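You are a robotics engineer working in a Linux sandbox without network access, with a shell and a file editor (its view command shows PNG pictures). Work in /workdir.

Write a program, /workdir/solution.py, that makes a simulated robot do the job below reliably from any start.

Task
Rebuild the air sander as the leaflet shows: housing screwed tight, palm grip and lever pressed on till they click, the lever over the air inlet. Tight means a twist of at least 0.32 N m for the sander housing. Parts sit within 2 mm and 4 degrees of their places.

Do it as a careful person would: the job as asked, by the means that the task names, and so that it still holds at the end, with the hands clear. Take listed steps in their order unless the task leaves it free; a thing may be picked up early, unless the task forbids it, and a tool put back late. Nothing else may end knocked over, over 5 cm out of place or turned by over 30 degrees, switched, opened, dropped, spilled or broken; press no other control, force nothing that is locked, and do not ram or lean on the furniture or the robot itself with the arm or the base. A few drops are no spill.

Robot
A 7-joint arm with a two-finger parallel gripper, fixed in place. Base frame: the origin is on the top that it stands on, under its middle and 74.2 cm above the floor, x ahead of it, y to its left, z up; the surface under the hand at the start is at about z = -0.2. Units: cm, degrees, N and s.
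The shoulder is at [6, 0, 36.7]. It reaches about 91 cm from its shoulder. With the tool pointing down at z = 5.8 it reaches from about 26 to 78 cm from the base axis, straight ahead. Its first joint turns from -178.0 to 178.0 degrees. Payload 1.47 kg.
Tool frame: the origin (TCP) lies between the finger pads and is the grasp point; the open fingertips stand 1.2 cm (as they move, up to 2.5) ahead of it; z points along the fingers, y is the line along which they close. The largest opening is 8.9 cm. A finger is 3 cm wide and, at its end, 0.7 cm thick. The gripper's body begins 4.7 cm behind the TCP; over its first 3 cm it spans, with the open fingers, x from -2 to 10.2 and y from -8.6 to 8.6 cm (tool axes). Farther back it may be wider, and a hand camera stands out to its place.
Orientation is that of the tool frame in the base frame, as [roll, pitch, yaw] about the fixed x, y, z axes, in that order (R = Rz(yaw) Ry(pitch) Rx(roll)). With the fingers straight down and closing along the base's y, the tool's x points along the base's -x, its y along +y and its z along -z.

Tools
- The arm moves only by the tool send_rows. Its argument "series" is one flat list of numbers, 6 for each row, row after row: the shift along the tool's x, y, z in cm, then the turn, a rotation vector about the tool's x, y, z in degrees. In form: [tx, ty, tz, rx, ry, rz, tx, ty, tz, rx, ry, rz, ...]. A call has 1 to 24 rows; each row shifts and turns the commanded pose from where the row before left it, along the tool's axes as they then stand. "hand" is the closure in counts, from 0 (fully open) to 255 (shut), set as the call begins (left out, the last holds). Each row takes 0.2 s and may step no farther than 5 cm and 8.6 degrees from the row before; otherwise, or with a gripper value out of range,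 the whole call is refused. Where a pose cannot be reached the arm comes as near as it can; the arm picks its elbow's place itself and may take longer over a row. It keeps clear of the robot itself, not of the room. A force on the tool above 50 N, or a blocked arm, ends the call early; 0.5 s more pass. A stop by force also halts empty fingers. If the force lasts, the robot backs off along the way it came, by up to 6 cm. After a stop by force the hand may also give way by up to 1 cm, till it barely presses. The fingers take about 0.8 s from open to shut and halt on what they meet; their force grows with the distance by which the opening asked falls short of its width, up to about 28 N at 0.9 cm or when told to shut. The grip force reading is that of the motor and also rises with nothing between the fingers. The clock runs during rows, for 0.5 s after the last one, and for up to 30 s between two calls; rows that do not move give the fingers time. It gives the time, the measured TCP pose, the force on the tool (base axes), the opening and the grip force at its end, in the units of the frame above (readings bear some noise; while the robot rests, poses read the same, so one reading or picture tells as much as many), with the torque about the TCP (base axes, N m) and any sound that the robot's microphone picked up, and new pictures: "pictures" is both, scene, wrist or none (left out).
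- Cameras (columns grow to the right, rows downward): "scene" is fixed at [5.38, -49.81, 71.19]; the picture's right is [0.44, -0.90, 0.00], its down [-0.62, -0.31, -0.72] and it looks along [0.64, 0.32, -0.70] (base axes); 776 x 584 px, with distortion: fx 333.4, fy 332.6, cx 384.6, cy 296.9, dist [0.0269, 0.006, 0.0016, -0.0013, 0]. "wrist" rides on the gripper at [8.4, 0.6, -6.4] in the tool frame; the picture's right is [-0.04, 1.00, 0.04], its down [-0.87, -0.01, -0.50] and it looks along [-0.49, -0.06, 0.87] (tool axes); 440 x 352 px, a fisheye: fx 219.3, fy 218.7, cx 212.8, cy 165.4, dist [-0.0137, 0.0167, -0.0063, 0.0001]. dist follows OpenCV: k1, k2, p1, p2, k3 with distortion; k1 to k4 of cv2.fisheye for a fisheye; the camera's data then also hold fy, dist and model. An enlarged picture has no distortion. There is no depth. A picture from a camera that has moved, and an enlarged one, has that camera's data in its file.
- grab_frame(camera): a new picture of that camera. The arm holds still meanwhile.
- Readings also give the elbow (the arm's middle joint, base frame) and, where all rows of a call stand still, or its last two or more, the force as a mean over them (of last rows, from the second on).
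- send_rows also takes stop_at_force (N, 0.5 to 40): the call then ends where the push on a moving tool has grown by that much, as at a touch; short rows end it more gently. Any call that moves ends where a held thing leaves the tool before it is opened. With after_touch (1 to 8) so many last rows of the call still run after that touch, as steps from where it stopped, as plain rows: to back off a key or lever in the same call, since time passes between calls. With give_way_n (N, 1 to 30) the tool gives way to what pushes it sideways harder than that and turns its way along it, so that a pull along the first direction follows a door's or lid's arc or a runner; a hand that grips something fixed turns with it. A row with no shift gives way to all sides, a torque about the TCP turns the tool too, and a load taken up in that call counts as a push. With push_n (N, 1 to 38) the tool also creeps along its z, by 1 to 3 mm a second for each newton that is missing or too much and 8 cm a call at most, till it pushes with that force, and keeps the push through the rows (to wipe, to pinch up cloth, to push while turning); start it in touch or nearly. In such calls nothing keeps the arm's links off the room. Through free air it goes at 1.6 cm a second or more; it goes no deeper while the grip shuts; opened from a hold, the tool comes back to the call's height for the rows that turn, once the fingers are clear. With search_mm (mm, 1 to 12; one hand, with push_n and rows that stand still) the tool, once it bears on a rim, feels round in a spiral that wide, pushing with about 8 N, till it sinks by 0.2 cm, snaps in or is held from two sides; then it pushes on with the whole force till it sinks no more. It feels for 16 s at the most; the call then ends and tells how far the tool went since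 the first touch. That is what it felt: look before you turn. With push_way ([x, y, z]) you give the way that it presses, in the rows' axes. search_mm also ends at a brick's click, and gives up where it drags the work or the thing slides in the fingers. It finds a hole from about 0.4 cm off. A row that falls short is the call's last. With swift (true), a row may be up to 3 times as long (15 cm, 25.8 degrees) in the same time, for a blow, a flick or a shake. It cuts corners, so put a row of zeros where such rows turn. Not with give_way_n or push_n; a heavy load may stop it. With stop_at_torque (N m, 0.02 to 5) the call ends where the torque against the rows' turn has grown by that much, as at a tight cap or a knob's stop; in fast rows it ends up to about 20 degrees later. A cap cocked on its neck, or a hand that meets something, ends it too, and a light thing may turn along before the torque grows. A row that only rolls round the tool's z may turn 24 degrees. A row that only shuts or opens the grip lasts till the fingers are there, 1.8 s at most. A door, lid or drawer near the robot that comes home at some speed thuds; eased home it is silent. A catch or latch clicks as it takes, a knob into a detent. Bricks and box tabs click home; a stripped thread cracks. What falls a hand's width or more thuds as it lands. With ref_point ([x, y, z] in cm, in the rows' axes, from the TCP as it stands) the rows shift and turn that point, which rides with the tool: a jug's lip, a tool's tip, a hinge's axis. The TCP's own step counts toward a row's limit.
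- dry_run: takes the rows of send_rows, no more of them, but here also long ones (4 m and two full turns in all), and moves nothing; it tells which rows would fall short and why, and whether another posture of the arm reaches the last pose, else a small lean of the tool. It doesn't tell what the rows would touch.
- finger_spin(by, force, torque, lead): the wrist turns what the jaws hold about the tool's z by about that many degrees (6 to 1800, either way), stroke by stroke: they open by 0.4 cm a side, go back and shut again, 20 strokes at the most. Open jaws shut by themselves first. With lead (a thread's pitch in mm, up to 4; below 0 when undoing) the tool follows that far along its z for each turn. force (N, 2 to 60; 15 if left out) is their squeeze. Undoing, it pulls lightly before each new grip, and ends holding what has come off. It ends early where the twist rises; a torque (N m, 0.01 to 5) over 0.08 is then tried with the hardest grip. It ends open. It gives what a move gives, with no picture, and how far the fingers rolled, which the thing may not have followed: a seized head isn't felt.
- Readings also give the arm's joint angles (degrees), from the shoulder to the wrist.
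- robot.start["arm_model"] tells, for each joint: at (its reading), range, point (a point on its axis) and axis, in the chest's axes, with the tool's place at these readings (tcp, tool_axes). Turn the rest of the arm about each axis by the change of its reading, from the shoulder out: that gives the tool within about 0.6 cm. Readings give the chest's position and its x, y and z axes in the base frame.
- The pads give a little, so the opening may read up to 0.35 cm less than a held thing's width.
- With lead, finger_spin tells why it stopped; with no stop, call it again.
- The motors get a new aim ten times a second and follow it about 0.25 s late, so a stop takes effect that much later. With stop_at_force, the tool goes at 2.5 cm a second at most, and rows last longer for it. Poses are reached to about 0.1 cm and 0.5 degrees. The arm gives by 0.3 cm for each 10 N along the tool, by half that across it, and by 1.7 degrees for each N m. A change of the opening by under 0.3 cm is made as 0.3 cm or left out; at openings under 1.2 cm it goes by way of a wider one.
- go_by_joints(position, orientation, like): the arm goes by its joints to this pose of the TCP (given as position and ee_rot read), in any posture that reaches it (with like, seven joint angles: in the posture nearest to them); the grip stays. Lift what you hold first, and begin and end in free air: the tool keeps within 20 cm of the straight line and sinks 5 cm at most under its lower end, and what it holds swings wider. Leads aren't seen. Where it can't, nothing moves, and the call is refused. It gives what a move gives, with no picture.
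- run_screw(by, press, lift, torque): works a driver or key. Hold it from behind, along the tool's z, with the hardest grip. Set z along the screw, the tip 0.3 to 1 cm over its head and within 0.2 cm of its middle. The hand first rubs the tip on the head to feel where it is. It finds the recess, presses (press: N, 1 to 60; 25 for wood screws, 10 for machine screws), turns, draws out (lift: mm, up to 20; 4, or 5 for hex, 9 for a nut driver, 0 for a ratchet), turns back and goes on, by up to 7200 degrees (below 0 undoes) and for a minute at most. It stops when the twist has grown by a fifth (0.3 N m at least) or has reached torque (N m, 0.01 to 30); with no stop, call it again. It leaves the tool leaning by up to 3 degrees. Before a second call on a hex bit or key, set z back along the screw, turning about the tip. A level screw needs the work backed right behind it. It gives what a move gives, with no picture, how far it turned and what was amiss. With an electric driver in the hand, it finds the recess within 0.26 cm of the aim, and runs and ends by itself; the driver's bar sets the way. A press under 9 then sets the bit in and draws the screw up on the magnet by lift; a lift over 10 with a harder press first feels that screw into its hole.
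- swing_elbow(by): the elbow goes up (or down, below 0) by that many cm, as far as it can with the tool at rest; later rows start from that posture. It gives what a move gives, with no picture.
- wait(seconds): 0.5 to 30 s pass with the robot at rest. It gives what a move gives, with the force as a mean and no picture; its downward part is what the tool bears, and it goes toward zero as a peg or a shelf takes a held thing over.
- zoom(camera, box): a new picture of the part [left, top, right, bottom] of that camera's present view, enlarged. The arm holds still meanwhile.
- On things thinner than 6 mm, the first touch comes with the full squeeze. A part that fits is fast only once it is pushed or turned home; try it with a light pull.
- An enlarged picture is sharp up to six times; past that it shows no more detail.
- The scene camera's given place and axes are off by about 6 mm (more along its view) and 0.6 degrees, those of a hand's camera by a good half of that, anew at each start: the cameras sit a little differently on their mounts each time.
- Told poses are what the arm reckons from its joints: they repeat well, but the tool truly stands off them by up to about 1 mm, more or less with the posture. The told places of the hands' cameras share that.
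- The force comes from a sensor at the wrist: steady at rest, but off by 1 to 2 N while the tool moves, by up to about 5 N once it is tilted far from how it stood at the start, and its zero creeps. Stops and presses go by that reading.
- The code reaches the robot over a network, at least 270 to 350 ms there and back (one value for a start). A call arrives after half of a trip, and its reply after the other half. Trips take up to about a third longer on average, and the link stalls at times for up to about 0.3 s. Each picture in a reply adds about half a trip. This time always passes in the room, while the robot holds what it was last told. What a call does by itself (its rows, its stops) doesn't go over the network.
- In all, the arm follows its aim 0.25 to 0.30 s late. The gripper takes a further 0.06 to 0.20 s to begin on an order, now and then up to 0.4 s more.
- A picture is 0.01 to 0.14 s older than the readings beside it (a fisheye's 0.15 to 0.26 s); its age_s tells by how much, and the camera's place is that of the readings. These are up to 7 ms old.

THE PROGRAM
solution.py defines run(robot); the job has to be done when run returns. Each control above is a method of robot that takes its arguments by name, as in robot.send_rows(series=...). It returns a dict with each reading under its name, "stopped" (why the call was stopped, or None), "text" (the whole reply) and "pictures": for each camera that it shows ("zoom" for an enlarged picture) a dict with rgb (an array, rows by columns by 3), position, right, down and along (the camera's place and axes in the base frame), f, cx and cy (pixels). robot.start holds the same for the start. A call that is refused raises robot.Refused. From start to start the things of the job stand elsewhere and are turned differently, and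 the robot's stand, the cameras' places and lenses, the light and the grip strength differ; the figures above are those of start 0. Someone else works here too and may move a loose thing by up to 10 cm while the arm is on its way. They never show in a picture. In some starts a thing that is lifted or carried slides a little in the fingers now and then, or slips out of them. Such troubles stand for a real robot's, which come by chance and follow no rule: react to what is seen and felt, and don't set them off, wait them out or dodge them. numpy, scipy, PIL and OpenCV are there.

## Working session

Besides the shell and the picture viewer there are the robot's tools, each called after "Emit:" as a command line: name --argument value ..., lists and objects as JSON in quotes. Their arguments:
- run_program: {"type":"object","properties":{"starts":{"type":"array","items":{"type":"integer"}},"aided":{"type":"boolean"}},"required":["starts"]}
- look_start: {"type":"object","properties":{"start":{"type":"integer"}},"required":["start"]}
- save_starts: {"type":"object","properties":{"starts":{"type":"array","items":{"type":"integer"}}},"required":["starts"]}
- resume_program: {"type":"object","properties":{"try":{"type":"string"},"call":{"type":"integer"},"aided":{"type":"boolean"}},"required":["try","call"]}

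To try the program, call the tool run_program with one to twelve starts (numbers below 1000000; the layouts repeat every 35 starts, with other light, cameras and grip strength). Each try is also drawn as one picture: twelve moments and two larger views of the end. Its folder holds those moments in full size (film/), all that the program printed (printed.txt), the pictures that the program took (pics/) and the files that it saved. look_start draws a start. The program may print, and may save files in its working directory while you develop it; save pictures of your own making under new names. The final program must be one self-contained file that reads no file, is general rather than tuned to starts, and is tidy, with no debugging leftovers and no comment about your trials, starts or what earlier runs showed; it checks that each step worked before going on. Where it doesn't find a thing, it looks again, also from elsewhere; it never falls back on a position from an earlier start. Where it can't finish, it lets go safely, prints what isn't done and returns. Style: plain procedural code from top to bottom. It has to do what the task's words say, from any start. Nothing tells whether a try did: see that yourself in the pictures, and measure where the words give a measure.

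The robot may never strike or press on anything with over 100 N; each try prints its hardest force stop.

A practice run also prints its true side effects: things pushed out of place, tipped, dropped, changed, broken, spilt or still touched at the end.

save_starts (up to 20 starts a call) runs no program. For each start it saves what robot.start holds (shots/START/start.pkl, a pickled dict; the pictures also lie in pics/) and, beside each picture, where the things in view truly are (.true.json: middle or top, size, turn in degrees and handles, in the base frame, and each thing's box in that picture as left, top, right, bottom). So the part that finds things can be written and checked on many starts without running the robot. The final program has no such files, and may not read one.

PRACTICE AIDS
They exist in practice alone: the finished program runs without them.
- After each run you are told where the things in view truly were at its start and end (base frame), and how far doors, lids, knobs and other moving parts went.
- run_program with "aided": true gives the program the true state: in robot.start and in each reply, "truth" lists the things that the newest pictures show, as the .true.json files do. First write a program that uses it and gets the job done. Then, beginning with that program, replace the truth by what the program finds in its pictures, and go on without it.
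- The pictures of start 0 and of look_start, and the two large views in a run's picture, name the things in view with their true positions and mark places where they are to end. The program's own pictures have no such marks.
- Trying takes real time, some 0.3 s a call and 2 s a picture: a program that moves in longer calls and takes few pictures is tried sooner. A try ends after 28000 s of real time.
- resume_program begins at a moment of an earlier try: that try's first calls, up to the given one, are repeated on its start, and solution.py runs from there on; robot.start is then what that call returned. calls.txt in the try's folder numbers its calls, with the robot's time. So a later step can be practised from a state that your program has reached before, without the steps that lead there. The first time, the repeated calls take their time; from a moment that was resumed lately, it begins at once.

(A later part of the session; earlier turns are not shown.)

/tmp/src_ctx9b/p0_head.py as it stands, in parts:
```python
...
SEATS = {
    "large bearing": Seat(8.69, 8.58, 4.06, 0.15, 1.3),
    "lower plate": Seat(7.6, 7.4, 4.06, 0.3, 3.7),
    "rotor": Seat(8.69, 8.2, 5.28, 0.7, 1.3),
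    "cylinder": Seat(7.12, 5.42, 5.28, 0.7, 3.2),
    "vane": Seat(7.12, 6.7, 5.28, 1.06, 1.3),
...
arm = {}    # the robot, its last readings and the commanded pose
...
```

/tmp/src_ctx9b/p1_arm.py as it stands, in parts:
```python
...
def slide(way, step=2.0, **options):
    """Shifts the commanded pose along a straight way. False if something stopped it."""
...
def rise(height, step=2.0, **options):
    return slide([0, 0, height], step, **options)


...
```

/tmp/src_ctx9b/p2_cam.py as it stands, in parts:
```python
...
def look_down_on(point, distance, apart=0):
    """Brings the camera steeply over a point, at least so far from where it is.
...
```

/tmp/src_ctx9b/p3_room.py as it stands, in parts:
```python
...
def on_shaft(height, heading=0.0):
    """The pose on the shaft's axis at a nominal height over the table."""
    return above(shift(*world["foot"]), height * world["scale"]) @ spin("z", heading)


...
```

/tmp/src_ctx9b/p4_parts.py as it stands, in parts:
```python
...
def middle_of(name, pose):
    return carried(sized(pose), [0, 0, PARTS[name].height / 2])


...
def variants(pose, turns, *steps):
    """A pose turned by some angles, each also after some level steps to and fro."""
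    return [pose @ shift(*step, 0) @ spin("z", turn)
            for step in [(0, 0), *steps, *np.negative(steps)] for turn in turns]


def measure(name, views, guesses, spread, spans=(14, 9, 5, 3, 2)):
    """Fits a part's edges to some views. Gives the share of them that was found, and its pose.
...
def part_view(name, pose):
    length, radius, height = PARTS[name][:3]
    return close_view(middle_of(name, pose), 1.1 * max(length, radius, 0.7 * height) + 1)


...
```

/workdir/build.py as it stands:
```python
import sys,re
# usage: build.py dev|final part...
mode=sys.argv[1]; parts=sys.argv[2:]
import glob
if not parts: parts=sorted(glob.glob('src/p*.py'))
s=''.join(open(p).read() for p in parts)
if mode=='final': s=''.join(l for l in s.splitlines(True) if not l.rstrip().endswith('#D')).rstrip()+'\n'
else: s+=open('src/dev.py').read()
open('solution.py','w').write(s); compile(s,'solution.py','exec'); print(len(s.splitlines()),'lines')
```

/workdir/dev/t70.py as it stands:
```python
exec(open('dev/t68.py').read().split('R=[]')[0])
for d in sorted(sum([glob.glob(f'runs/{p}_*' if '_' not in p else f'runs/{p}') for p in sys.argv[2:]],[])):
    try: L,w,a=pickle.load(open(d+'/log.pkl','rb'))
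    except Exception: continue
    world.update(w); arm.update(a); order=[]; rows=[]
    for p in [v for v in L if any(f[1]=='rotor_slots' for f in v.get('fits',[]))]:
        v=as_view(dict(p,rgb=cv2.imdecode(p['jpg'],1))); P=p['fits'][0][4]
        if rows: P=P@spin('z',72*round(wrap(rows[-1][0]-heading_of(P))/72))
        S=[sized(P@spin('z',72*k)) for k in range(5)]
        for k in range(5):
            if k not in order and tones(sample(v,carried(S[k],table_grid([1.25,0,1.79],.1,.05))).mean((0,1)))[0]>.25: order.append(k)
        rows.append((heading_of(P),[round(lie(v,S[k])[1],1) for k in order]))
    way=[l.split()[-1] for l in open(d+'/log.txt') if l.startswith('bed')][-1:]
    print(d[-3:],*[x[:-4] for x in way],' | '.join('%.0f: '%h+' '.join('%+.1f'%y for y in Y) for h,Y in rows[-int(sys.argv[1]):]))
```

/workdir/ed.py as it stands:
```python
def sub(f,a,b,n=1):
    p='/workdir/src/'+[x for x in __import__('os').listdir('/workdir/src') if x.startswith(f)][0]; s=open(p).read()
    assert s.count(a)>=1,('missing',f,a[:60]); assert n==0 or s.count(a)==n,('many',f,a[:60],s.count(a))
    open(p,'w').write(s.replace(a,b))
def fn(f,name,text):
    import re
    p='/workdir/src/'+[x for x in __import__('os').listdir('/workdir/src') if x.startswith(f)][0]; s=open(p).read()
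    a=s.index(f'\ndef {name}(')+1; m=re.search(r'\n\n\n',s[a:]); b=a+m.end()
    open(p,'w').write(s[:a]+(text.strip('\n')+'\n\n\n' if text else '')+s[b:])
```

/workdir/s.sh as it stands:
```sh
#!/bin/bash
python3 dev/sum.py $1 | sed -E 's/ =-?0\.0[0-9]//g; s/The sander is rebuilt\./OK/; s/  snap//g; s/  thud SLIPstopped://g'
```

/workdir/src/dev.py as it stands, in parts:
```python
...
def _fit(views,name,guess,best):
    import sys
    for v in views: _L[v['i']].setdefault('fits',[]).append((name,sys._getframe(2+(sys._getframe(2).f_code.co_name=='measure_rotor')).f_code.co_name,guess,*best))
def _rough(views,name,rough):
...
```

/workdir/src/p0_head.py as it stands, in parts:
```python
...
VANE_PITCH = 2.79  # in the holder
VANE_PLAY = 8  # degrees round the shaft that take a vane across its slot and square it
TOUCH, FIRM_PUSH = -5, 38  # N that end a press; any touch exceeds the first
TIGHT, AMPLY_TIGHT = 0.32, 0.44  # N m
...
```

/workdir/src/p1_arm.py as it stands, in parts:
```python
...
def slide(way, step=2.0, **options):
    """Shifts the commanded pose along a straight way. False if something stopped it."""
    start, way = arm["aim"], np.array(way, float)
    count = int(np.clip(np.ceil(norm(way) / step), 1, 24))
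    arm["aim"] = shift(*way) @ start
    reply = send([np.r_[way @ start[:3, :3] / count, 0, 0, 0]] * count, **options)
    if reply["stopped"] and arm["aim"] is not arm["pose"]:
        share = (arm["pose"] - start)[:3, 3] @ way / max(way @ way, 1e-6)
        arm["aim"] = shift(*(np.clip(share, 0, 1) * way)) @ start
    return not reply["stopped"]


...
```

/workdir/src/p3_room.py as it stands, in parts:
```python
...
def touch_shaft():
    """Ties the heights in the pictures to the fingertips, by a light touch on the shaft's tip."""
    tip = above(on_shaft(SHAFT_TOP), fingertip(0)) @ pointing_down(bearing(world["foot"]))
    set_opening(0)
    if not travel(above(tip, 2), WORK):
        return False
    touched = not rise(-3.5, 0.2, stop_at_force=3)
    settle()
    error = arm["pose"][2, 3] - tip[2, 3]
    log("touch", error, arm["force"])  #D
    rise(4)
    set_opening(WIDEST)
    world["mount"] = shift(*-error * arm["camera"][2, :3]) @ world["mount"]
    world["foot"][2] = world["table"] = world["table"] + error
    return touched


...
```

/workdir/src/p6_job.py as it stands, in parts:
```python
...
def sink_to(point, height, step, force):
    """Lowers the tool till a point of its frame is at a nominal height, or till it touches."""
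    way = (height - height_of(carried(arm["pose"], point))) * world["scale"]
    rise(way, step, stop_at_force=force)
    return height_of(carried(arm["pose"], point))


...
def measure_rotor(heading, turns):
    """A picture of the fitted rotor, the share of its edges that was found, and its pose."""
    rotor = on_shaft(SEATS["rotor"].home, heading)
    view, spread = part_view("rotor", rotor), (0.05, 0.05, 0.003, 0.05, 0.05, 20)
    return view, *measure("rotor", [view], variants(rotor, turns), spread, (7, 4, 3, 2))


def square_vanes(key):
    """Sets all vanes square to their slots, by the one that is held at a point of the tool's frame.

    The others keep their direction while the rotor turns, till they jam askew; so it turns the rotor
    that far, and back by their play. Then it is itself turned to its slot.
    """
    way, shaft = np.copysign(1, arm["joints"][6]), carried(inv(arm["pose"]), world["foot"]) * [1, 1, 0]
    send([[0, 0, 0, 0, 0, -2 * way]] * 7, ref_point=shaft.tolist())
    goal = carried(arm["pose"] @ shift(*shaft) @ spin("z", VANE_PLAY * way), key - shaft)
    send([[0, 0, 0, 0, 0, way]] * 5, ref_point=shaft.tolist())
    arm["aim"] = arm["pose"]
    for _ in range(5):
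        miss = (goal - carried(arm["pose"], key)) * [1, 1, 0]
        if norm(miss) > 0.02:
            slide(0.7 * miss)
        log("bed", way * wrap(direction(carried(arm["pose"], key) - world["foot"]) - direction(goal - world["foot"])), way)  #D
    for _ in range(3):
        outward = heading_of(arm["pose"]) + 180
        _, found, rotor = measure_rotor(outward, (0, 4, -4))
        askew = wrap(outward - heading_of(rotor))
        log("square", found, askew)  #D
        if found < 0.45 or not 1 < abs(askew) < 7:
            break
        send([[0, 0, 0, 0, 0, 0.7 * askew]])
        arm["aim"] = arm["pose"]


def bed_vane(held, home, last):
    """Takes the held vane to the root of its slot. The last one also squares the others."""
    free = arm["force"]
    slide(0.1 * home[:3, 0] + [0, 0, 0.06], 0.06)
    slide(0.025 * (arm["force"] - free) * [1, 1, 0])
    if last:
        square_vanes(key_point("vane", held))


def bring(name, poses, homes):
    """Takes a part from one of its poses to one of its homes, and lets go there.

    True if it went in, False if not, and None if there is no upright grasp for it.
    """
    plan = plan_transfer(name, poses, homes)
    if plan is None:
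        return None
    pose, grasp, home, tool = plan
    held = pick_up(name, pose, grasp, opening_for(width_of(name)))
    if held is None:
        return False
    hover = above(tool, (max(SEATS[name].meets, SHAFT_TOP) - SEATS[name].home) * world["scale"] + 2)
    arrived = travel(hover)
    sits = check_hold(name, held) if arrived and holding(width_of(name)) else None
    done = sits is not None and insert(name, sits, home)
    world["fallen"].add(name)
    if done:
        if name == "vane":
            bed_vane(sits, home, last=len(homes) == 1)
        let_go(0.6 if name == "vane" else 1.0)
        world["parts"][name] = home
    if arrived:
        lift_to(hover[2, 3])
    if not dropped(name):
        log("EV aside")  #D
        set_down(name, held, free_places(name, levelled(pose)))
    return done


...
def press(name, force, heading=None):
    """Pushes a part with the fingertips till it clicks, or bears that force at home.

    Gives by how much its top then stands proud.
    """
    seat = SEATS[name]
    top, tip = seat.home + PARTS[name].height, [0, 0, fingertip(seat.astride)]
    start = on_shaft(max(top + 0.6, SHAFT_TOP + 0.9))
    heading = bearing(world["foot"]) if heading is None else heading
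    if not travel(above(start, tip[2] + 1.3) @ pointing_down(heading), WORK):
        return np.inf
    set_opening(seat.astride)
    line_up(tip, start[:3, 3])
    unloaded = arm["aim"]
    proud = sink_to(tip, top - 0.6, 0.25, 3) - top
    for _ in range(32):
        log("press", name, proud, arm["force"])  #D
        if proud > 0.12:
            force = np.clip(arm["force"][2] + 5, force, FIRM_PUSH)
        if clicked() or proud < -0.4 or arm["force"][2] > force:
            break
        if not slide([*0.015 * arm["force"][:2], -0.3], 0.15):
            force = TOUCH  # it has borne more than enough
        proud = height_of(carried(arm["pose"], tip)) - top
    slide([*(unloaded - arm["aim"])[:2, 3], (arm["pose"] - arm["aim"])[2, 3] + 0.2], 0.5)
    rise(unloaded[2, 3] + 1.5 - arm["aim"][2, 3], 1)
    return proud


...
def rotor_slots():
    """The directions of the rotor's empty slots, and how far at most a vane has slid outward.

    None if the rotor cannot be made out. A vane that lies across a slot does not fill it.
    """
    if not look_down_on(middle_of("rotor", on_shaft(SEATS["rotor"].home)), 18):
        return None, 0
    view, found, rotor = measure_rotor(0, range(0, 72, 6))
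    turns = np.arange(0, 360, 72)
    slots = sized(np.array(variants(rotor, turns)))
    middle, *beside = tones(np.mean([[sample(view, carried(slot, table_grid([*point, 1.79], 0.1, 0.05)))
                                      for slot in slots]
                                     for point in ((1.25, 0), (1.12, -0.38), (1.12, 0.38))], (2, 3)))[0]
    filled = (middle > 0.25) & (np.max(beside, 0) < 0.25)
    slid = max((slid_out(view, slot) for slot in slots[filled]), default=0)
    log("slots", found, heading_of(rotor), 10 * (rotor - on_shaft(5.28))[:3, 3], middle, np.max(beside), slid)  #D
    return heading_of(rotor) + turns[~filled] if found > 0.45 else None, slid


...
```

```bash
cd /workdir && cp -r src /tmp/src_ctx10a && python3 - <<'E'
from ed import *
fn('p6','square_vanes','')
fn('p6','measure_rotor','')
fn('p6','bed_vane','''
def bed_vane(home):
    """Takes the held vane to the root of its slot, and eases what it then pushes against."""
    free = arm["force"]
    slide(0.1 * home[:3, 0] + [0, 0, 0.06], 0.06)
    slide(0.025 * (arm["force"] - free) * [1, 1, 0])
''')
sub('p6','bed_vane(sits, home, last=len(homes) == 1)','bed_vane(home)')
sub('p6','''    if not look_down_on(middle_of("rotor", on_shaft(SEATS["rotor"].home)), 18):
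        return None, 0
    view, found, rotor = measure_rotor(0, range(0, 72, 6))
''','''    rotor = on_shaft(SEATS["rotor"].home)
    if not look_down_on(middle_of("rotor", rotor), 18):
        return None, 0
    view, spread = part_view("rotor", rotor), (0.05, 0.05, 0.003, 0.05, 0.05, 20)
    found, rotor = measure("rotor", [view], variants(rotor, range(0, 72, 6)), spread, (7, 4, 3, 2))
''')
sub('p0','VANE_PLAY = 8  # degrees round the shaft that take a vane across its slot and square it\n','')
E
grep -n "press \|RESULT" runs/061_start437/log.txt | head -40; grep -n -B6 -A6 "93" runs/061_start437/log.txt | grep -n "hardest" | head; ls runs | tail -20
```

```text
142:press large bearing 4.344 [ 0.1 -0.5  0.3]
144:press large bearing 4.344 [-2.2 -2.2  6. ]
146:press large bearing 4.217 [-1.9 -2.   8.5]
148:press large bearing 4.198 [-3.5 -3.4 12.4]
150:press large bearing 4.168 [-5.9 -5.  18. ]
152:press large bearing 3.973 [-4.9 -4.3 19.9]
154:press large bearing 3.719 [-4.5 -3.3 20.6]
156:press large bearing 3.563 [-3.4 -3.4 20.4]
158:press large bearing 3.270 [-2.6 -1.8 20. ]
160:press large bearing 2.899 [-1.  -1.8 19.4]
162:press large bearing 2.723 [-0.8 -0.8 19.3]
164:press large bearing 2.382 [-0.7 -0.5 19.3]
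166:press large bearing 2.128 [-0.5 -0.7 19. ]
168:press large bearing 1.776 [-0.5 -0.6 19.1]
170:press large bearing 1.444 [-0.7 -0.5 19.1]
172:press large bearing 1.220 [-1.  -0.9 19.5]
174:press large bearing 0.927 [ 0.5 -0.6 19.1]
176:press large bearing 0.663 [-0.5 -0.8 19. ]
178:press large bearing 0.380 [ 0.2 -0.7 19. ]
180:press large bearing 0.009 [-0.7 -0.8 19.1]
182:press large bearing -0.001 [-1.4 -2.2 23.8]
184:press large bearing -0.011 [-4.3 -4.2 30.4]
187:RESULT large bearing -0.011 
268:press lower plate 0.034 [ 0.1 -0.4  0.7]
271:RESULT lower plate 0.034 
322:press rotor 0.010 [-0.5 -0.5  0.4]
325:RESULT rotor 0.010 
375:press cylinder -0.012 [ 0.1 -0.4  0. ]
378:RESULT cylinder -0.012 
723:press upper plate -0.001 [-0.6 -0.3  1.1]
726:RESULT upper plate -0.001 
777:press small bearing 0.832 [-0.4 -0.4  0.3]
779:press small bearing 0.813 [-2.5 -1.9  6.1]
781:press small bearing 0.637 [-2.4 -1.9  8.3]
783:press small bearing 0.627 [-4.1 -3.1 12.8]
785:press small bearing 0.598 [-4.4 -3.1 17. ]
787:press small bearing 0.383 [-3.8 -3.7 19.1]
789:press small bearing 0.256 [-4.1 -3.1 20.8]
791:press small bearing 0.042 [-3.  -3.3 20.9]
793:press small bearing 0.032 [-4.8 -3.7 26.4]
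362:722:#514 864.5 send [48.91, 30.41, 10.75] F [-0.6, -0.3, 1.1] Tz -0.030 w 2.390 {'stop_at_force': 3} stops so far: 1, the hardest at 93 N | stopped in row 9: the force on the tool passed its limit at 93 N (the readings are from after the stop); the commanded pose is now the measured one
364:724:#515 865.6 send [48.89, 30.53, 10.95] F [-0.2, -0.1, -0.2] Tz -0.030 w 2.390  stops so far: 1, the hardest at 93 N
365:725:#516 867.1 send [48.91, 30.53, 13.79] F [0.2, -0.4, -0.4] Tz -0.020 w 2.390  stops so far: 1, the hardest at 93 N
368:728:#517 869.0 send [48.91, 30.52, 13.83] F [0.2, -0.5, -0.3] Tz -0.030 w 8.870 {'hand': 0} stops so far: 1, the hardest at 93 N
370:730:#518 870.5 go_b [47.18, 35.41, 20.77] F [-0.5, -1.3, -0.1] Tz -0.010 w 8.870 [ 41  14  -1 128   0  20   0] stops so far: 1, the hardest at 93 N
371:731:#519 871.9 wait [47.2, 35.42, 20.78] F [-0.7, -1.1, 0.2] Tz -0.010 w 8.870  stops so far: 1, the hardest at 93 N
376:736:#522 876.2 go_b [41.19, 30.23, 16.76] F [-1.1, -2.0, 1.4] Tz 0.040 w 8.870 [ 42  16  -1 158  -1 -37   1] stops so far: 1, the hardest at 93 N
377:737:#523 877.6 wait [41.22, 30.26, 16.77] F [-1.0, -2.1, 1.4] Tz 0.050 w 8.870  stops so far: 1, the hardest at 93 N
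380:740:#525 880.5 send [41.22, 30.25, 16.77] F [-1.1, -2.1, 1.2] Tz 0.040 w 3.310 {'hand': 161} stops so far: 1, the hardest at 93 N
382:742:#526 882.4 go_b [49.09, 36.77, 12.64] F [-0.3, -1.3, 0.4] Tz 0.000 w 3.310 [ 40  28   0 125  -3   6  -1] stops so far: 1, the hardest at 93 N
059_start425
059_start426
059_start427
059_start428
059_start429
059_start430
060_start422
061_start431
061_start432
061_start433
061_start434
061_start435
061_start436
061_start437
061_start438
061_start439
061_start440
061_start441
061_start442
062_start437
```

```bash
cd /workdir && grep -H "passed its limit" runs/*/log.txt | sed -E 's/runs\///; s/\/log.txt//; s/stops so far.*passed its limit at/LIM/; s/\(the readings.*//' | awk '{ if ($(NF-1)>=58) print }' | cut -c1-200; echo; grep -h "TOUCH" runs/0[3-6]*/log.txt | wc -l; grep -h "passed its limit" runs/0[3-6]*/log.txt | wc -l
```

```text
016_start11:J t 570.1 [41.9 33.4  4.3] err [ -2.75 -16.71  -4.61] [ -22.21    7.97 -112.64] [ 43.  35.   0. 122.   0.  23.  54.] [ 29.3  17.4 -44.    1.1  55.4  30.2  57.3] the force on the tool passe
033_start22:#638 1032.0 go_b [46.96, 52.42, 4.99] F [12.7, 0.7, 10.1] Tz 0.790 w 5.550 [ 70  74 -22 103   4 -58  21] LIM 85 N 
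034_start233:#512 828.7 send [49.57, 26.88, 9.71] F [-0.4, 0.2, -0.1] Tz -0.050 w 0.960  LIM 59 N 
034_start233:#514 831.5 go_b [48.78, 26.28, 9.47] F [-9.6, -3.6, 3.4] Tz 0.030 w 0.000 [ 30  27   2 126  -1  22  -4] LIM 66 N 
034_start240:#611 982.9 send [22.99, -37.95, 11.47] F [-0.1, -0.1, 2.3] Tz 0.030 w 5.440  LIM 60 N 
034_start240:#615 1004.3 send [23.18, -38.18, 12.54] F [0.9, -2.8, 5.2] Tz -0.030 w 3.760  LIM 122 N 
041_start312:#835 1476.8 send [27.46, 18.45, 2.43] F [-1.1, 0.7, -0.7] Tz -0.020 w 4.370 {'stop_at_force': 3} LIM 70 N 
061_start437:#514 864.5 send [48.91, 30.41, 10.75] F [-0.6, -0.3, 1.1] Tz -0.030 w 2.390 {'stop_at_force': 3} LIM 93 N 

4602
28
```

```bash
cd /workdir && python3 - <<'E'
from ed import *
sub('p1','''    count = int(np.clip(np.ceil(norm(way) / step), 1, 24))
''','''    count = max(1, int(np.ceil(norm(way) / step)))
    if count > 24:
        return slide(way / 2, step, **options) and slide(way / 2, step, **options)
''')
sub('p3','rise(-3.5, 0.2, stop_at_force=3)','rise(-3.5, 0.15, stop_at_force=3)')
sub('p6','proud = sink_to(tip, top - 0.6, 0.25, 3) - top','proud = sink_to(tip, top - 0.6, 0.12, 3) - top')
E
grep -n "slide(\|rise(\|sink_to(" src/p*.py
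```

```text
src/p1_arm.py:214:def slide(way, step=2.0, **options):
src/p1_arm.py:219:        return slide(way / 2, step, **options) and slide(way / 2, step, **options)
src/p1_arm.py:228:def rise(height, step=2.0, **options):
src/p1_arm.py:229:    return slide([0, 0, height], step, **options)
src/p3_room.py:114:    touched = not rise(-3.5, 0.15, stop_at_force=3)
src/p3_room.py:118:    rise(4)
src/p5_handle.py:75:    rise(np.clip(height - arm["aim"][2, 3], 0, 1.2), 0.4)
src/p5_handle.py:76:    came = arm["force"][2] > -10 and rise(height - arm["aim"][2, 3], 0.5, stop_at_force=10)
src/p5_handle.py:82:        rise(height - arm["aim"][2, 3])
src/p5_handle.py:105:    slide(way * [1, 1, 0.2])
src/p5_handle.py:107:    if not rise(0.8 * way[2] - deeper, 0.4, stop_at_force=4):
src/p5_handle.py:108:        rise(0.15)
src/p5_handle.py:115:        rise(grasp[2, 3] + HOVER - arm["aim"][2, 3])
src/p5_handle.py:158:        if dropped(name) or not rise(short - way, step, stop_at_force=3):
src/p5_handle.py:166:    slide(HOVER * (np.array([0, 0, 0.5]) - arm["aim"][:3, 2]), 1.5)
src/p6_job.py:3:def sink_to(point, height, step, force):
src/p6_job.py:6:    rise(way, step, stop_at_force=force)
src/p6_job.py:14:        if not slide(miss * [gain, gain, 1], 0.5, stop_at_force=5):
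src/p6_job.py:36:        height = sink_to(key, seat.entered - 0.25, 0.2, 4)
src/p6_job.py:42:            height = sink_to(key, seat.home - 0.1, 0.25, 7 if "bearing" in name else 3)
src/p6_job.py:54:    slide(0.1 * home[:3, 0] + [0, 0, 0.06], 0.06)
src/p6_job.py:55:    slide(0.025 * (arm["force"] - free) * [1, 1, 0])
src/p6_job.py:136:    proud = sink_to(tip, top - 0.6, 0.12, 3) - top
src/p6_job.py:143:        if not slide([*0.015 * arm["force"][:2], -0.3], 0.15):
src/p6_job.py:146:    slide([*(unloaded - arm["aim"])[:2, 3], (arm["pose"] - arm["aim"])[2, 3] + 0.2], 0.5)
src/p6_job.py:147:    rise(unloaded[2, 3] + 1.5 - arm["aim"][2, 3], 1)
src/p6_job.py:156:    if not travel(hover, WORK) or not slide((above(hover, -2.8) - arm["pose"])[:3, 3], 0.5, stop_at_force=8):
src/p6_job.py:157:        rise(3)
src/p6_job.py:169:    rise(2.8)
src/p6_job.py:228:            rise(0.1)  # off the lower plate, which would turn along
src/p6_job.py:337:    rise(5)
src/p6_job.py:370:    rise(max(0, 42 - arm["aim"][2, 3]), 4)
src/p6_job.py:371:    slide(carried(spin("z", bearing(arm["aim"][:3, 3])), [max(0, 42 - reach(arm["aim"][:3, 3])), 0, 0]), 4)
src/p6_job.py:417:            rise(-hand_height(arm["pose"], arm["width"]), 0.5, stop_at_force=3)
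src/p6_job.py:419:        rise(HOVER)
```

```bash
cd /workdir && python3 build.py dev
```

```text
1907 lines
```

Emit:
run_program --starts '[443,444,445,446,447,448,449,450,451,452,453,454]' --aided true

```text
start 443: the program ran to its end; ended at 1238 s after 739 calls; force stops 0; side effects: none; picture: runs/063_start443/film.png
truly, at the start (base frame, cm): large bearing middle [35.0, 31.1, 0.0], turned 139.0 degrees; lower end plate middle [67.5, 24.7, 0.3], turned 117.0 degrees; slotted rotor middle [50.2, 20.2, 0.5], turned 68.0 degrees; motor cylinder middle [20.7, 43.2, 0.5], turned 88.0 degrees; rotor vane middle [24.8, 37.6, 0.9], turned 92.0 degrees; rotor vane middle [27.7, 37.7, 0.9], turned -95.0 degrees; upper end plate middle [46.9, 35.9, 0.2], turned -43.0 degrees; small bearing middle [53.9, 36.3, 0.0], turned -70.0 degrees; sander housing middle [65.2, 5.7, 1.7], turned 118.0 degrees; palm grip middle [58.3, 16.1, 0.2], turned 100.0 degrees; throttle lever middle [73.3, 18.2, 0.1], turned 18.0 degrees
truly, at the end (base frame, cm): sander housing middle [51.6, 26.1, 6.9], turned -56.0 degrees; palm grip middle [50.7, 27.4, 9.5], turned 132.0 degrees; throttle lever middle [51.5, 26.2, 10.7], turned -56.0 degrees; vane holder middle [30.5, 37.8, 0.1], turned 1.0 degrees
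The sander is rebuilt.

start 444: the program ran to its end; ended at 1363 s after 803 calls; force stops 0; side effects: none; picture: runs/063_start444/film.png
truly, at the start (base frame, cm): large bearing middle [56.7, 13.5, -0.4], turned -89.0 degrees; lower end plate middle [65.6, 16.8, -0.1], turned 112.0 degrees; slotted rotor middle [46.9, 11.3, 0.1], turned -50.0 degrees; motor cylinder middle [62.7, 56.2, 0.1], turned 38.0 degrees; upper end plate middle [59.3, 32.0, -0.2], turned 85.0 degrees; small bearing middle [54.0, 20.2, -0.4], turned 172.0 degrees; sander housing middle [41.7, 36.8, 1.2], turned -3.0 degrees; palm grip middle [25.7, 1.5, -0.2], turned -118.0 degrees; throttle lever middle [54.6, 49.1, -0.4], turned 41.0 degrees; vane holder middle [29.5, 16.6, -0.3], turned 42.0 degrees
truly, at the end (base frame, cm): sander housing middle [48.7, 27.8, 6.4], turned 146.0 degrees; palm grip middle [50.1, 26.8, 9.1], turned -96.0 degrees; throttle lever middle [48.8, 27.7, 10.2], turned 147.0 degrees; vane holder middle [29.6, 16.7, -0.3], turned 42.0 degrees; leaflet middle [27.3, 49.8, 12.1], turned 40.0 degrees
The sander is rebuilt.

start 445: the program ran to its end; ended at 1404 s after 759 calls; force stops 0; side effects: none; picture: runs/063_start445/film.png
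truly, at the start (base frame, cm): large bearing middle [38.4, -13.1, -0.3], turned 62.0 degrees; lower end plate middle [61.6, -14.5, 0.0], turned -109.0 degrees; slotted rotor middle [32.5, 4.2, 0.2], turned 118.0 degrees; motor cylinder middle [24.2, 9.0, 0.2], turned -136.0 degrees; rotor vane middle [32.9, 15.7, 0.5], turned -66.0 degrees; rotor vane middle [35.5, 16.8, 0.5], turned -69.0 degrees; rotor vane middle [38.1, 17.9, 0.5], turned -66.0 degrees; rotor vane middle [40.6, 19.1, 0.5], turned -71.0 degrees; rotor vane middle [43.2, 20.2, 0.5], turned -59.0 degrees; upper end plate middle [55.7, 13.4, -0.1], turned 170.0 degrees; small bearing middle [51.2, 11.0, -0.3], turned -85.0 degrees; sander housing middle [82.1, 12.9, 1.3], turned -34.0 degrees; palm grip middle [53.0, -8.3, -0.1], turned -78.0 degrees; throttle lever middle [71.2, 0.3, -0.3], turned 37.0 degrees; leaflet middle [60.6, 39.3, 11.9], turned -6.0 degrees; vane holder middle [38.0, 17.9, -0.2], turned 24.0 degrees
truly, at the end (base frame, cm): sander housing middle [57.9, 3.7, 6.5], turned -28.0 degrees; palm grip middle [56.5, 4.5, 9.1], turned -57.0 degrees; throttle lever middle [57.8, 3.8, 10.3], turned -28.0 degrees; vane holder middle [38.0, 17.9, -0.2], turned 24.0 degrees
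The sander is rebuilt.

start 446: the program ran to its end; ended at 1547 s after 863 calls; force stops 1, the hardest at 50 N; side effects: none; picture: runs/063_start446/film.png
truly, at the start (base frame, cm): large bearing middle [60.4, -16.2, -0.2], turned -129.0 degrees; lower end plate middle [63.2, -4.2, 0.1], turned -157.0 degrees; slotted rotor middle [70.5, -26.2, 0.3], turned -18.0 degrees; motor cylinder middle [48.0, 3.3, 0.3], turned 8.0 degrees; upper end plate middle [55.1, -22.9, 0.0], turned 132.0 degrees; small bearing middle [36.1, -3.6, -0.2], turned 144.0 degrees; sander housing middle [20.7, 1.4, 1.5], turned -56.0 degrees; palm grip middle [66.3, 20.8, 0.0], turned 85.0 degrees; throttle lever middle [30.6, -16.1, -0.1], turned 172.0 degrees; vane holder middle [70.4, -11.7, -0.1], turned -180.0 degrees
truly, at the end (base frame, cm): sander housing middle [49.0, -9.0, 6.8], turned 132.0 degrees; palm grip middle [50.1, -10.2, 9.4], turned 58.0 degrees; throttle lever middle [49.0, -9.1, 10.6], turned 132.0 degrees; leaflet middle [42.7, -41.8, 11.9], turned -172.0 degrees; vane holder middle [70.2, -11.7, -0.1], turned -180.0 degrees
The sander is rebuilt.

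start 447: the program ran to its end; ended at 1276 s after 722 calls; force stops 0; side effects: none; picture: runs/063_start447/film.png
truly, at the start (base frame, cm): large bearing middle [26.4, 43.6, 0.2], turned 45.0 degrees; lower end plate middle [47.3, 20.6, 0.5], turned -90.0 degrees; slotted rotor middle [24.5, 19.4, 0.7], turned -168.0 degrees; motor cylinder middle [18.4, 44.5, 0.7], turned -68.0 degrees; upper end plate middle [37.5, 7.6, 0.4], turned 32.0 degrees; small bearing middle [34.0, 43.2, 0.2], turned -54.0 degrees; sander housing middle [39.5, 34.8, 1.9], turned -177.0 degrees; palm grip middle [49.1, 48.5, 0.4], turned 13.0 degrees; throttle lever middle [21.5, 8.6, 0.3], turned -101.0 degrees
truly, at the end (base frame, cm): sander housing middle [30.5, 29.2, 7.1], turned -14.0 degrees; palm grip middle [28.9, 29.6, 9.7], turned 54.0 degrees; throttle lever middle [30.4, 29.2, 10.9], turned -14.0 degrees
The sander is rebuilt.

start 448: the program ran to its end; ended at 1373 s after 794 calls; force stops 0; side effects: none; picture: runs/063_start448/film.png
truly, at the start (base frame, cm): large bearing middle [39.0, 42.0, -0.2], turned -29.0 degrees; lower end plate middle [25.1, 13.1, 0.1], turned 144.0 degrees; slotted rotor middle [57.7, 13.5, 0.3], turned -140.0 degrees; motor cylinder middle [27.2, 39.9, 0.3], turned 126.0 degrees; rotor vane middle [8.3, 32.9, 0.7], turned -85.0 degrees; rotor vane middle [11.2, 33.1, 0.7], turned -84.0 degrees; rotor vane middle [14.1, 33.4, 0.7], turned -90.0 degrees; rotor vane middle [17.1, 33.6, 0.7], turned -85.0 degrees; rotor vane middle [20.0, 33.9, 0.7], turned -85.0 degrees; upper end plate middle [32.4, 6.3, 0.0], turned 14.0 degrees; small bearing middle [51.8, 22.4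, -0.2], turned -35.0 degrees; sander housing middle [59.2, 41.0, 1.5], turned 73.0 degrees; palm grip middle [76.9, 12.8, 0.0], turned 58.0 degrees; throttle lever middle [68.4, 28.4, -0.2], turned -26.0 degrees; leaflet middle [39.0, 63.8, 13.2], turned 2.0 degrees; vane holder middle [14.2, 33.4, -0.1], turned 5.0 degrees
truly, at the end (base frame, cm): sander housing middle [40.7, 23.8, 6.8], turned -71.0 degrees; palm grip middle [40.1, 25.4, 9.5], turned 82.0 degrees; throttle lever middle [40.6, 24.0, 10.7], turned -71.0 degrees; vane holder middle [14.2, 33.4, -0.1], turned 5.0 degrees
The sander is rebuilt.

start 449: the program ran to its end; ended at 1584 s after 886 calls; force stops 0; side effects: none; picture: runs/063_start449/film.png
truly, at the start (base frame, cm): large bearing middle [64.9, 40.7, -0.2], turned 109.0 degrees; lower end plate middle [59.3, 36.5, 0.1], turned 168.0 degrees; slotted rotor middle [56.6, 23.3, 0.3], turned -55.0 degrees; motor cylinder middle [11.7, 26.1, 0.3], turned -78.0 degrees; rotor vane middle [23.8, 28.0, 0.7], turned -39.0 degrees; rotor vane middle [25.6, 30.3, 0.7], turned 146.0 degrees; rotor vane middle [27.5, 32.6, 0.7], turned 147.0 degrees; rotor vane middle [29.4, 34.9, 0.7], turned -39.0 degrees; rotor vane middle [31.2, 37.2, 0.7], turned 134.0 degrees; upper end plate middle [48.8, 11.1, 0.0], turned 44.0 degrees; small bearing middle [50.7, 31.9, -0.2], turned -47.0 degrees; sander housing middle [29.9, 49.8, 1.5], turned 5.0 degrees; palm grip middle [39.3, 41.0, 0.0], turned -126.0 degrees; throttle lever middle [64.4, 47.9, -0.1], turned 36.0 degrees; vane holder middle [27.5, 32.6, -0.1], turned 51.0 degrees
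truly, at the end (base frame, cm): sander housing middle [40.3, 34.1, 7.0], turned 105.0 degrees; palm grip middle [40.7, 32.5, 9.7], turned -163.0 degrees; throttle lever middle [40.3, 34.0, 10.9], turned 105.0 degrees; vane holder middle [27.5, 32.7, -0.1], turned 51.0 degrees
The sander is rebuilt.

start 450: the program ran to its end; ended at 1185 s after 711 calls; force stops 0; side effects: none; picture: runs/063_start450/film.png
truly, at the start (base frame, cm): large bearing middle [24.0, -25.9, 0.4], turned 2.0 degrees; lower end plate middle [29.2, -65.7, 0.7], turned 72.0 degrees; slotted rotor middle [18.6, -45.5, 0.9], turned -71.0 degrees; motor cylinder middle [31.5, -17.3, 0.9], turned 43.0 degrees; upper end plate middle [56.9, -35.0, 0.6], turned -115.0 degrees; small bearing middle [12.9, -43.9, 0.4], turned 26.0 degrees; sander housing middle [1.4, -34.3, 2.0], turned 152.0 degrees; palm grip middle [47.1, -28.4, 0.6], turned 162.0 degrees; throttle lever middle [-7.1, -28.9, 0.5], turned 152.0 degrees; leaflet middle [5.0, -70.1, 13.2], turned 146.0 degrees; vane holder middle [45.2, -53.0, 0.5], turned 163.0 degrees
truly, at the end (base frame, cm): sander housing middle [23.1, -39.6, 7.2], turned -89.0 degrees; palm grip middle [23.0, -37.9, 9.8], turned 122.0 degrees; throttle lever middle [23.1, -39.4, 10.9], turned -89.0 degrees
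The sander is rebuilt.

start 451: the program ran to its end; ended at 1525 s after 880 calls; force stops 0; side effects: none; picture: runs/063_start451/film.png
truly, at the start (base frame, cm): large bearing middle [43.2, -18.1, 0.1], turned 3.0 degrees; lower end plate middle [66.7, 35.3, 0.5], turned -88.0 degrees; slotted rotor middle [28.8, 13.5, 0.6], turned -142.0 degrees; motor cylinder middle [65.3, -1.3, 0.7], turned 31.0 degrees; upper end plate middle [45.4, 6.8, 0.3], turned 47.0 degrees; small bearing middle [87.1, 7.3, 0.1], turned 114.0 degrees; sander housing middle [21.2, 3.9, 1.8], turned 179.0 degrees; palm grip middle [54.9, 28.5, 0.3], turned -153.0 degrees; throttle lever middle [51.7, -6.3, 0.2], turned -109.0 degrees; supply box middle [53.2, -48.4, 3.1], turned -144.0 degrees
truly, at the end (base frame, cm): sander housing middle [57.0, 13.8, 7.0], turned 43.0 degrees; palm grip middle [55.8, 12.7, 9.6], turned -177.0 degrees; throttle lever middle [56.9, 13.7, 10.7], turned 43.0 degrees
The sander is rebuilt.

start 452: the program ran to its end; ended at 3514 s after 1774 calls; force stops 0; side effects: none; picture: runs/063_start452/film.png
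truly, at the start (base frame, cm): large bearing middle [52.0, 17.3, 0.3], turned -34.0 degrees; lower end plate middle [38.2, 9.0, 0.6], turned -82.0 degrees; slotted rotor middle [30.9, 4.0, 0.8], turned 31.0 degrees; motor cylinder middle [32.8, 20.1, 0.8], turned -59.0 degrees; upper end plate middle [47.0, 36.9, 0.5], turned -33.0 degrees; small bearing middle [59.8, 22.8, 0.3], turned 118.0 degrees; sander housing middle [28.7, 35.4, 2.0], turned -124.0 degrees; palm grip middle [41.0, 54.7, 0.5], turned 91.0 degrees; throttle lever middle [44.7, 47.1, 0.4], turned 45.0 degrees; leaflet middle [6.6, 43.9, 12.4], turned 34.0 degrees
truly, at the end (base frame, cm): lower end plate middle [40.9, 29.1, 5.0], turned -65.0 degrees; slotted rotor middle [40.8, 29.0, 6.5], turned 75.0 degrees; motor cylinder middle [40.9, 29.1, 6.5], turned -34.0 degrees; rotor vane middle [42.0, 29.1, 6.5], turned 0.0 degrees; rotor vane middle [36.7, 24.7, 0.9], turned -44.0 degrees; rotor vane middle [41.3, 27.9, 6.5], turned 110.0 degrees; rotor vane middle [39.8, 29.6, 6.5], turned -32.0 degrees; rotor vane middle [39.9, 28.3, 6.5], turned 37.0 degrees; upper end plate middle [47.0, 36.9, 0.5], turned -33.0 degrees; small bearing middle [59.8, 22.8, 0.3], turned 118.0 degrees; sander housing middle [28.7, 35.4, 2.0], turned -124.0 degrees; palm grip middle [41.0, 54.7, 0.5], turned 91.0 degrees; throttle lever middle [44.7, 47.1, 0.4], turned 45.0 degrees; vane holder middle [22.1, 13.5, 0.4], turned 84.0 degrees
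Not done: vanes, upper end plate, small bearing, housing, palm grip, lever

start 453: the program ran to its end; ended at 1341 s after 761 calls; force stops 0; side effects: none; picture: runs/063_start453/film.png
truly, at the start (base frame, cm): large bearing middle [15.5, 43.4, 0.3], turned -40.0 degrees; lower end plate middle [54.1, 17.9, 0.7], turned 158.0 degrees; slotted rotor middle [31.7, 1.9, 0.8], turned 7.0 degrees; motor cylinder middle [49.7, 58.2, 0.9], turned -83.0 degrees; rotor vane middle [11.9, 27.0, 1.2], turned -71.0 degrees; rotor vane middle [14.7, 28.0, 1.2], turned -73.0 degrees; rotor vane middle [17.5, 28.9, 1.2], turned -71.0 degrees; upper end plate middle [32.3, 57.3, 0.5], turned 89.0 degrees; small bearing middle [39.1, 27.9, 0.3], turned -129.0 degrees; sander housing middle [64.0, 46.8, 2.0], turned -86.0 degrees; palm grip middle [28.0, 18.4, 0.5], turned -55.0 degrees; throttle lever middle [58.4, 54.0, 0.4], turned 49.0 degrees; vane holder middle [17.5, 28.9, 0.4], turned 19.0 degrees
truly, at the end (base frame, cm): sander housing middle [40.0, 35.7, 7.5], turned -42.0 degrees; palm grip middle [38.7, 36.9, 10.2], turned -53.0 degrees; throttle lever middle [39.9, 35.8, 11.4], turned -42.0 degrees; vane holder middle [17.5, 28.9, 0.4], turned 19.0 degrees
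The sander is rebuilt.

start 454: the program ran to its end; ended at 1363 s after 780 calls; force stops 1, the hardest at 50 N; side effects: none; picture: runs/063_start454/film.png
truly, at the start (base frame, cm): large bearing middle [32.5, -45.9, 0.3], turned -95.0 degrees; lower end plate middle [47.6, -50.4, 0.6], turned 24.0 degrees; slotted rotor middle [56.7, -23.7, 0.8], turned -167.0 degrees; motor cylinder middle [3.3, -30.3, 0.8], turned 165.0 degrees; rotor vane middle [58.5, -41.3, 1.2], turned 70.0 degrees; upper end plate middle [37.9, -25.4, 0.5], turned -52.0 degrees; small bearing middle [48.5, -22.5, 0.3], turned -23.0 degrees; sander housing middle [26.6, -34.0, 1.9], turned -81.0 degrees; palm grip middle [61.0, -16.5, 0.5], turned -162.0 degrees; throttle lever middle [30.3, -19.9, 0.3], turned 179.0 degrees; vane holder middle [58.5, -41.3, 0.4], turned 160.0 degrees; leaflet middle [39.4, -69.5, 12.8], turned 164.0 degrees
truly, at the end (base frame, cm): sander housing middle [41.4, -36.2, 7.2], turned -76.0 degrees; palm grip middle [41.0, -34.6, 9.9], turned 170.0 degrees; throttle lever middle [41.4, -36.1, 11.1], turned -77.0 degrees; vane holder middle [58.5, -41.2, 0.4], turned 160.0 degrees
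The sander is rebuilt.
```

```bash
cd /workdir && ./s.sh 063 | cut -c1-260; python3 dev/t70.py 1 063; grep -n "EV\|slots\|vanes\|fit vane\|spot vane\|left the" runs/063_start452/log.txt | head -70 | cut -c1-220
```

```text
443 L23 OK |LB i|LEP feel 7.650 i|R i|C i|V i i i i i|UEP i|SB i|H mv1 tip i 0.440|PG i SLIP#690|L i|E
444 L24 OK |LB i|LEP i|R i|C mv30 i|V i i i i mv0 i|UEP i|SB i|H tip i 0.490|PG mv12 i =-0.15|L feel 10.900 i|E mv4
445 L25 OK |LB feel 8.630 i|LEP i|R SLIP#189 lost i|C mv10 SLIP#249 lost high i|V i i i i i|UEP feel 8.240 i|SB i|H tip i 0.480|PG i|L feel 10.790 i|E
446 L26 OK |LB i|LEP i|R gone i|C i|V i i i i i|UEP feel 8.260 i|SB i F50#512|H mv31 tip i 0.450|PG i|L SLIP#714 lost mv3 tip SLIP#753 lost high tip aside feel 10.900 i|E
447 L27 OK |LB i|LEP i|R i|C i|V i i i i i|UEP i|SB feel 8.590 i|H tip i 0.470|PG i =-0.10|L mv22 feel 10.830 i|E
448 L28 OK |LB i|LEP mv10 i|R i|C i|V i i i i i|UEP feel 8.280 i|SB i|H mv2 tip i 0.440|PG mv10 i SLIP#745|L i|E
449 L29 OK |LB mv10 gone i|LEP i|R feel 8.470 i|C mv20 SLIP#294 lost i|V i i i i i|UEP i|SB i|H tip i 0.450|PG mv22 i SLIP#796|L mv10 SLIP#840 lost feel 10.800 i|E
450 L30 OK REF#6|LB i|LEP i|R i|C i|V i i i i i|UEP i|SB i SLIP#496|H tip i 0.490|PG i SLIP#658|L i|E REF#704 REF#706 REF#708
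451 L31 OK |LB i|LEP i|R feel 8.520 i|C i|V i i SLIP#340 lost mv0 i mv10 i i|UEP i|SB mv40 i|H mv54 tip i 0.460|PG i|L i|E mv14
452 L32 Not done: vanes |LB nogrip SLIP#111 lost i|LEP feel 8.120 i|R i|C SLIP#273 lost i|V i mv130 i SLIP#425 lost mv62 stuck mv63 stuck mv63 stuck mv0 stuck i mv47 stuck mv37 stuck mv8 stuck mv8 stuck i mv8 stuck mv30 stuck mv8 stuck mv8 stuck mv30 stuck mv1
453 L33 OK |LB i|LEP i|R i|C mv10 i|V i i i i i|UEP i|SB i|H tip i 0.450|PG i|L mv10 feel 10.800 i|E
454 L34 OK REF#32 REF#34 REF#36|LB i|LEP i|R i|C i|V i i i i mv0 i|UEP i|SB i F50#528|H tip i 0.460|PG i SLIP#695|L feel 10.900 i|E mv3
443 -8: +0.8 -0.1 -0.2 -1.3 -0.9
444 68: -1.8 -2.0 -0.6 -1.5 -1.5
445 39: +1.6 +0.8 +0.5 +1.5 -0.7
446 25: +0.0 -1.2 -0.8 -0.0 -0.8
447 17: +0.5 +0.9 +0.3 -0.3 -0.2
448 2: -0.2 +0.6 +0.5 +0.3 -0.3
449 8: -0.6 -0.3 -1.2 -0.5 +0.8
450 45: -1.4 -1.6 -0.3 +0.6 -0.3
451 51: -1.0 -0.2 -1.1 -1.2 +1.5
452 3: -1.3 -1.4 +0.6 -2.0
453 13: -0.8 -0.8 -0.4 +0.0 -0.4
454 60: +2.6 +1.3 +1.5 +1.5 +0.6
113:EV nogrip
157:#111 180.3 go_b [42.45, 27.75, 13.87] F [-1.0, 0.9, 0.3] Tz -0.030 w 0.000 [ 37  16   0 131  -1  32   0] heard: thud | stopped: the held thing left the tool; the commanded pose is now the measured one
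159:EV lost
267:stopped: the held thing left the tool; the commanded pose is now the measured one
305:EV feel 8.120
400:#273 457.2 send [32.85, 20.09, 6.25] F [0.2, -0.3, 0.2] Tz 0.000 w 1.660 {'stop_at_force': 10} stopped in row 5: the held thing left the tool; the commanded pose is now the measured one
403:EV lost
457:===== vanes
462:#317 pic 59 zoom vanes
463:slots 0.858 1.056 [-0.074 -0.455  0.001] [0.058 0.058 0.037 0.046 0.05 ] 0.065 0
467:#320 pic 60 zoom vanes
469:#321 pic 61 zoom vanes
473:#324 pic 62 zoom vanes
475:vanes 5
481:#329 pic 63 zoom vanes
506:#349 pic 64 zoom vanes
507:slots 0.865 74.167 [ 0.211 -0.027  0.001] [0.062 0.032 0.81  0.053 0.061] 0.068 0.020
511:#352 pic 65 zoom vanes
513:#353 pic 66 zoom vanes
517:#356 pic 67 zoom vanes
519:vanes 4
526:#361 pic 68 zoom vanes
543:#375 pic 69 zoom vanes
544:slots 0.884 2.125 [ 0.035 -0.006  0.001] [0.057 0.061 0.046 0.812 0.056] 0.065 0.017
548:#378 pic 70 zoom vanes
550:#379 pic 71 zoom vanes
554:#382 pic 72 zoom vanes
556:vanes 4
561:#386 pic 73 zoom vanes
587:#407 pic 74 zoom vanes
588:slots 0.858 1.830 [-0.023  0.299  0.001] [0.057 0.055 0.026 0.815 0.806] 0.064 0.028
592:#410 pic 75 zoom vanes
594:#411 pic 76 zoom vanes
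598:#414 pic 77 zoom vanes
600:vanes 3
605:#418 pic 78 zoom vanes
614:#425 720.8 go_b [37.48, 26.83, 14.79] F [0.0, -0.4, 0.5] Tz -0.030 w 0.000 [ 41   9   0 140  -1  31  54] heard: thud | stopped: the held thing left the tool; the commanded pose is now the measured one
616:EV lost
621:#430 pic 79 zoom vanes
622:slots 0.897 73.846 [-0.083  0.288  0.001] [0.049 0.033 0.809 0.806 0.058] 0.062 0.027
626:#433 pic 80 zoom vanes
628:#434 pic 81 zoom vanes
632:#437 pic 82 zoom vanes
634:vanes 2
638:#440 pic 83 zoom vanes
639:spot vane 0.943 [41.228 27.898  8.502] 0.000
640:#441 pic 84 zoom vanes
644:#444 pic 85 zoom vanes
645:fit vane 0.530 0.352 5.951 5.552 TRUE err [ 0.3 -0.3  3.4] yaw 3 tilt 0
646:fit vane 0.361 0.210 89.999 6.176 TRUE err [ 0.3 -1.2  4.5] yaw -89 tilt 0
647:fit vane 0.304 0.164 90.000 7.140 TRUE err [ 6.  -1.5 12. ] yaw 38 tilt 0
652:#448 pic 86 zoom vanes
653:fit vane 0.707 0.543 2.240 6.838 TRUE err [-0.7  0.2 16.9] yaw 2 tilt 0
654:fit vane 0.468 0.321 89.622 6.452 TRUE err [1.7 2.5 7.5] yaw 76 tilt 0
655:fit vane 0.343 0.201 90.000 6.640 TRUE err [ 6.  -1.5  6.7] yaw 38 tilt 0
665:EV stuck
672:#461 pic 87 zoom vanes
673:slots 0.884 1.830 [-0.179  0.3    0.001] [0.064 0.055 0.033 0.816 0.808] 0.063 0.027
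677:#464 pic 88 zoom vanes
679:#465 pic 89 zoom vanes
683:#468 pic 90 zoom vanes
685:vanes 2
689:#471 pic 91 zoom vanes
690:spot vane 0.922 [41.228 27.898  8.502] 0.000
691:#472 pic 92 zoom vanes
695:#475 pic 93 zoom vanes
696:fit vane 0.531 0.352 5.981 5.568 TRUE err [ 0.3 -0.2  3.6] yaw 2 tilt 0
697:fit vane 0.368 0.199 89.999 6.636 TRUE err [ 1.5 -2.5  9.4] yaw -83 tilt 0
698:fit vane 0.309 0.164 90.000 7.140 TRUE err [ 6.  -1.5 12. ] yaw 38 tilt 0
703:#479 pic 94 zoom vanes
```

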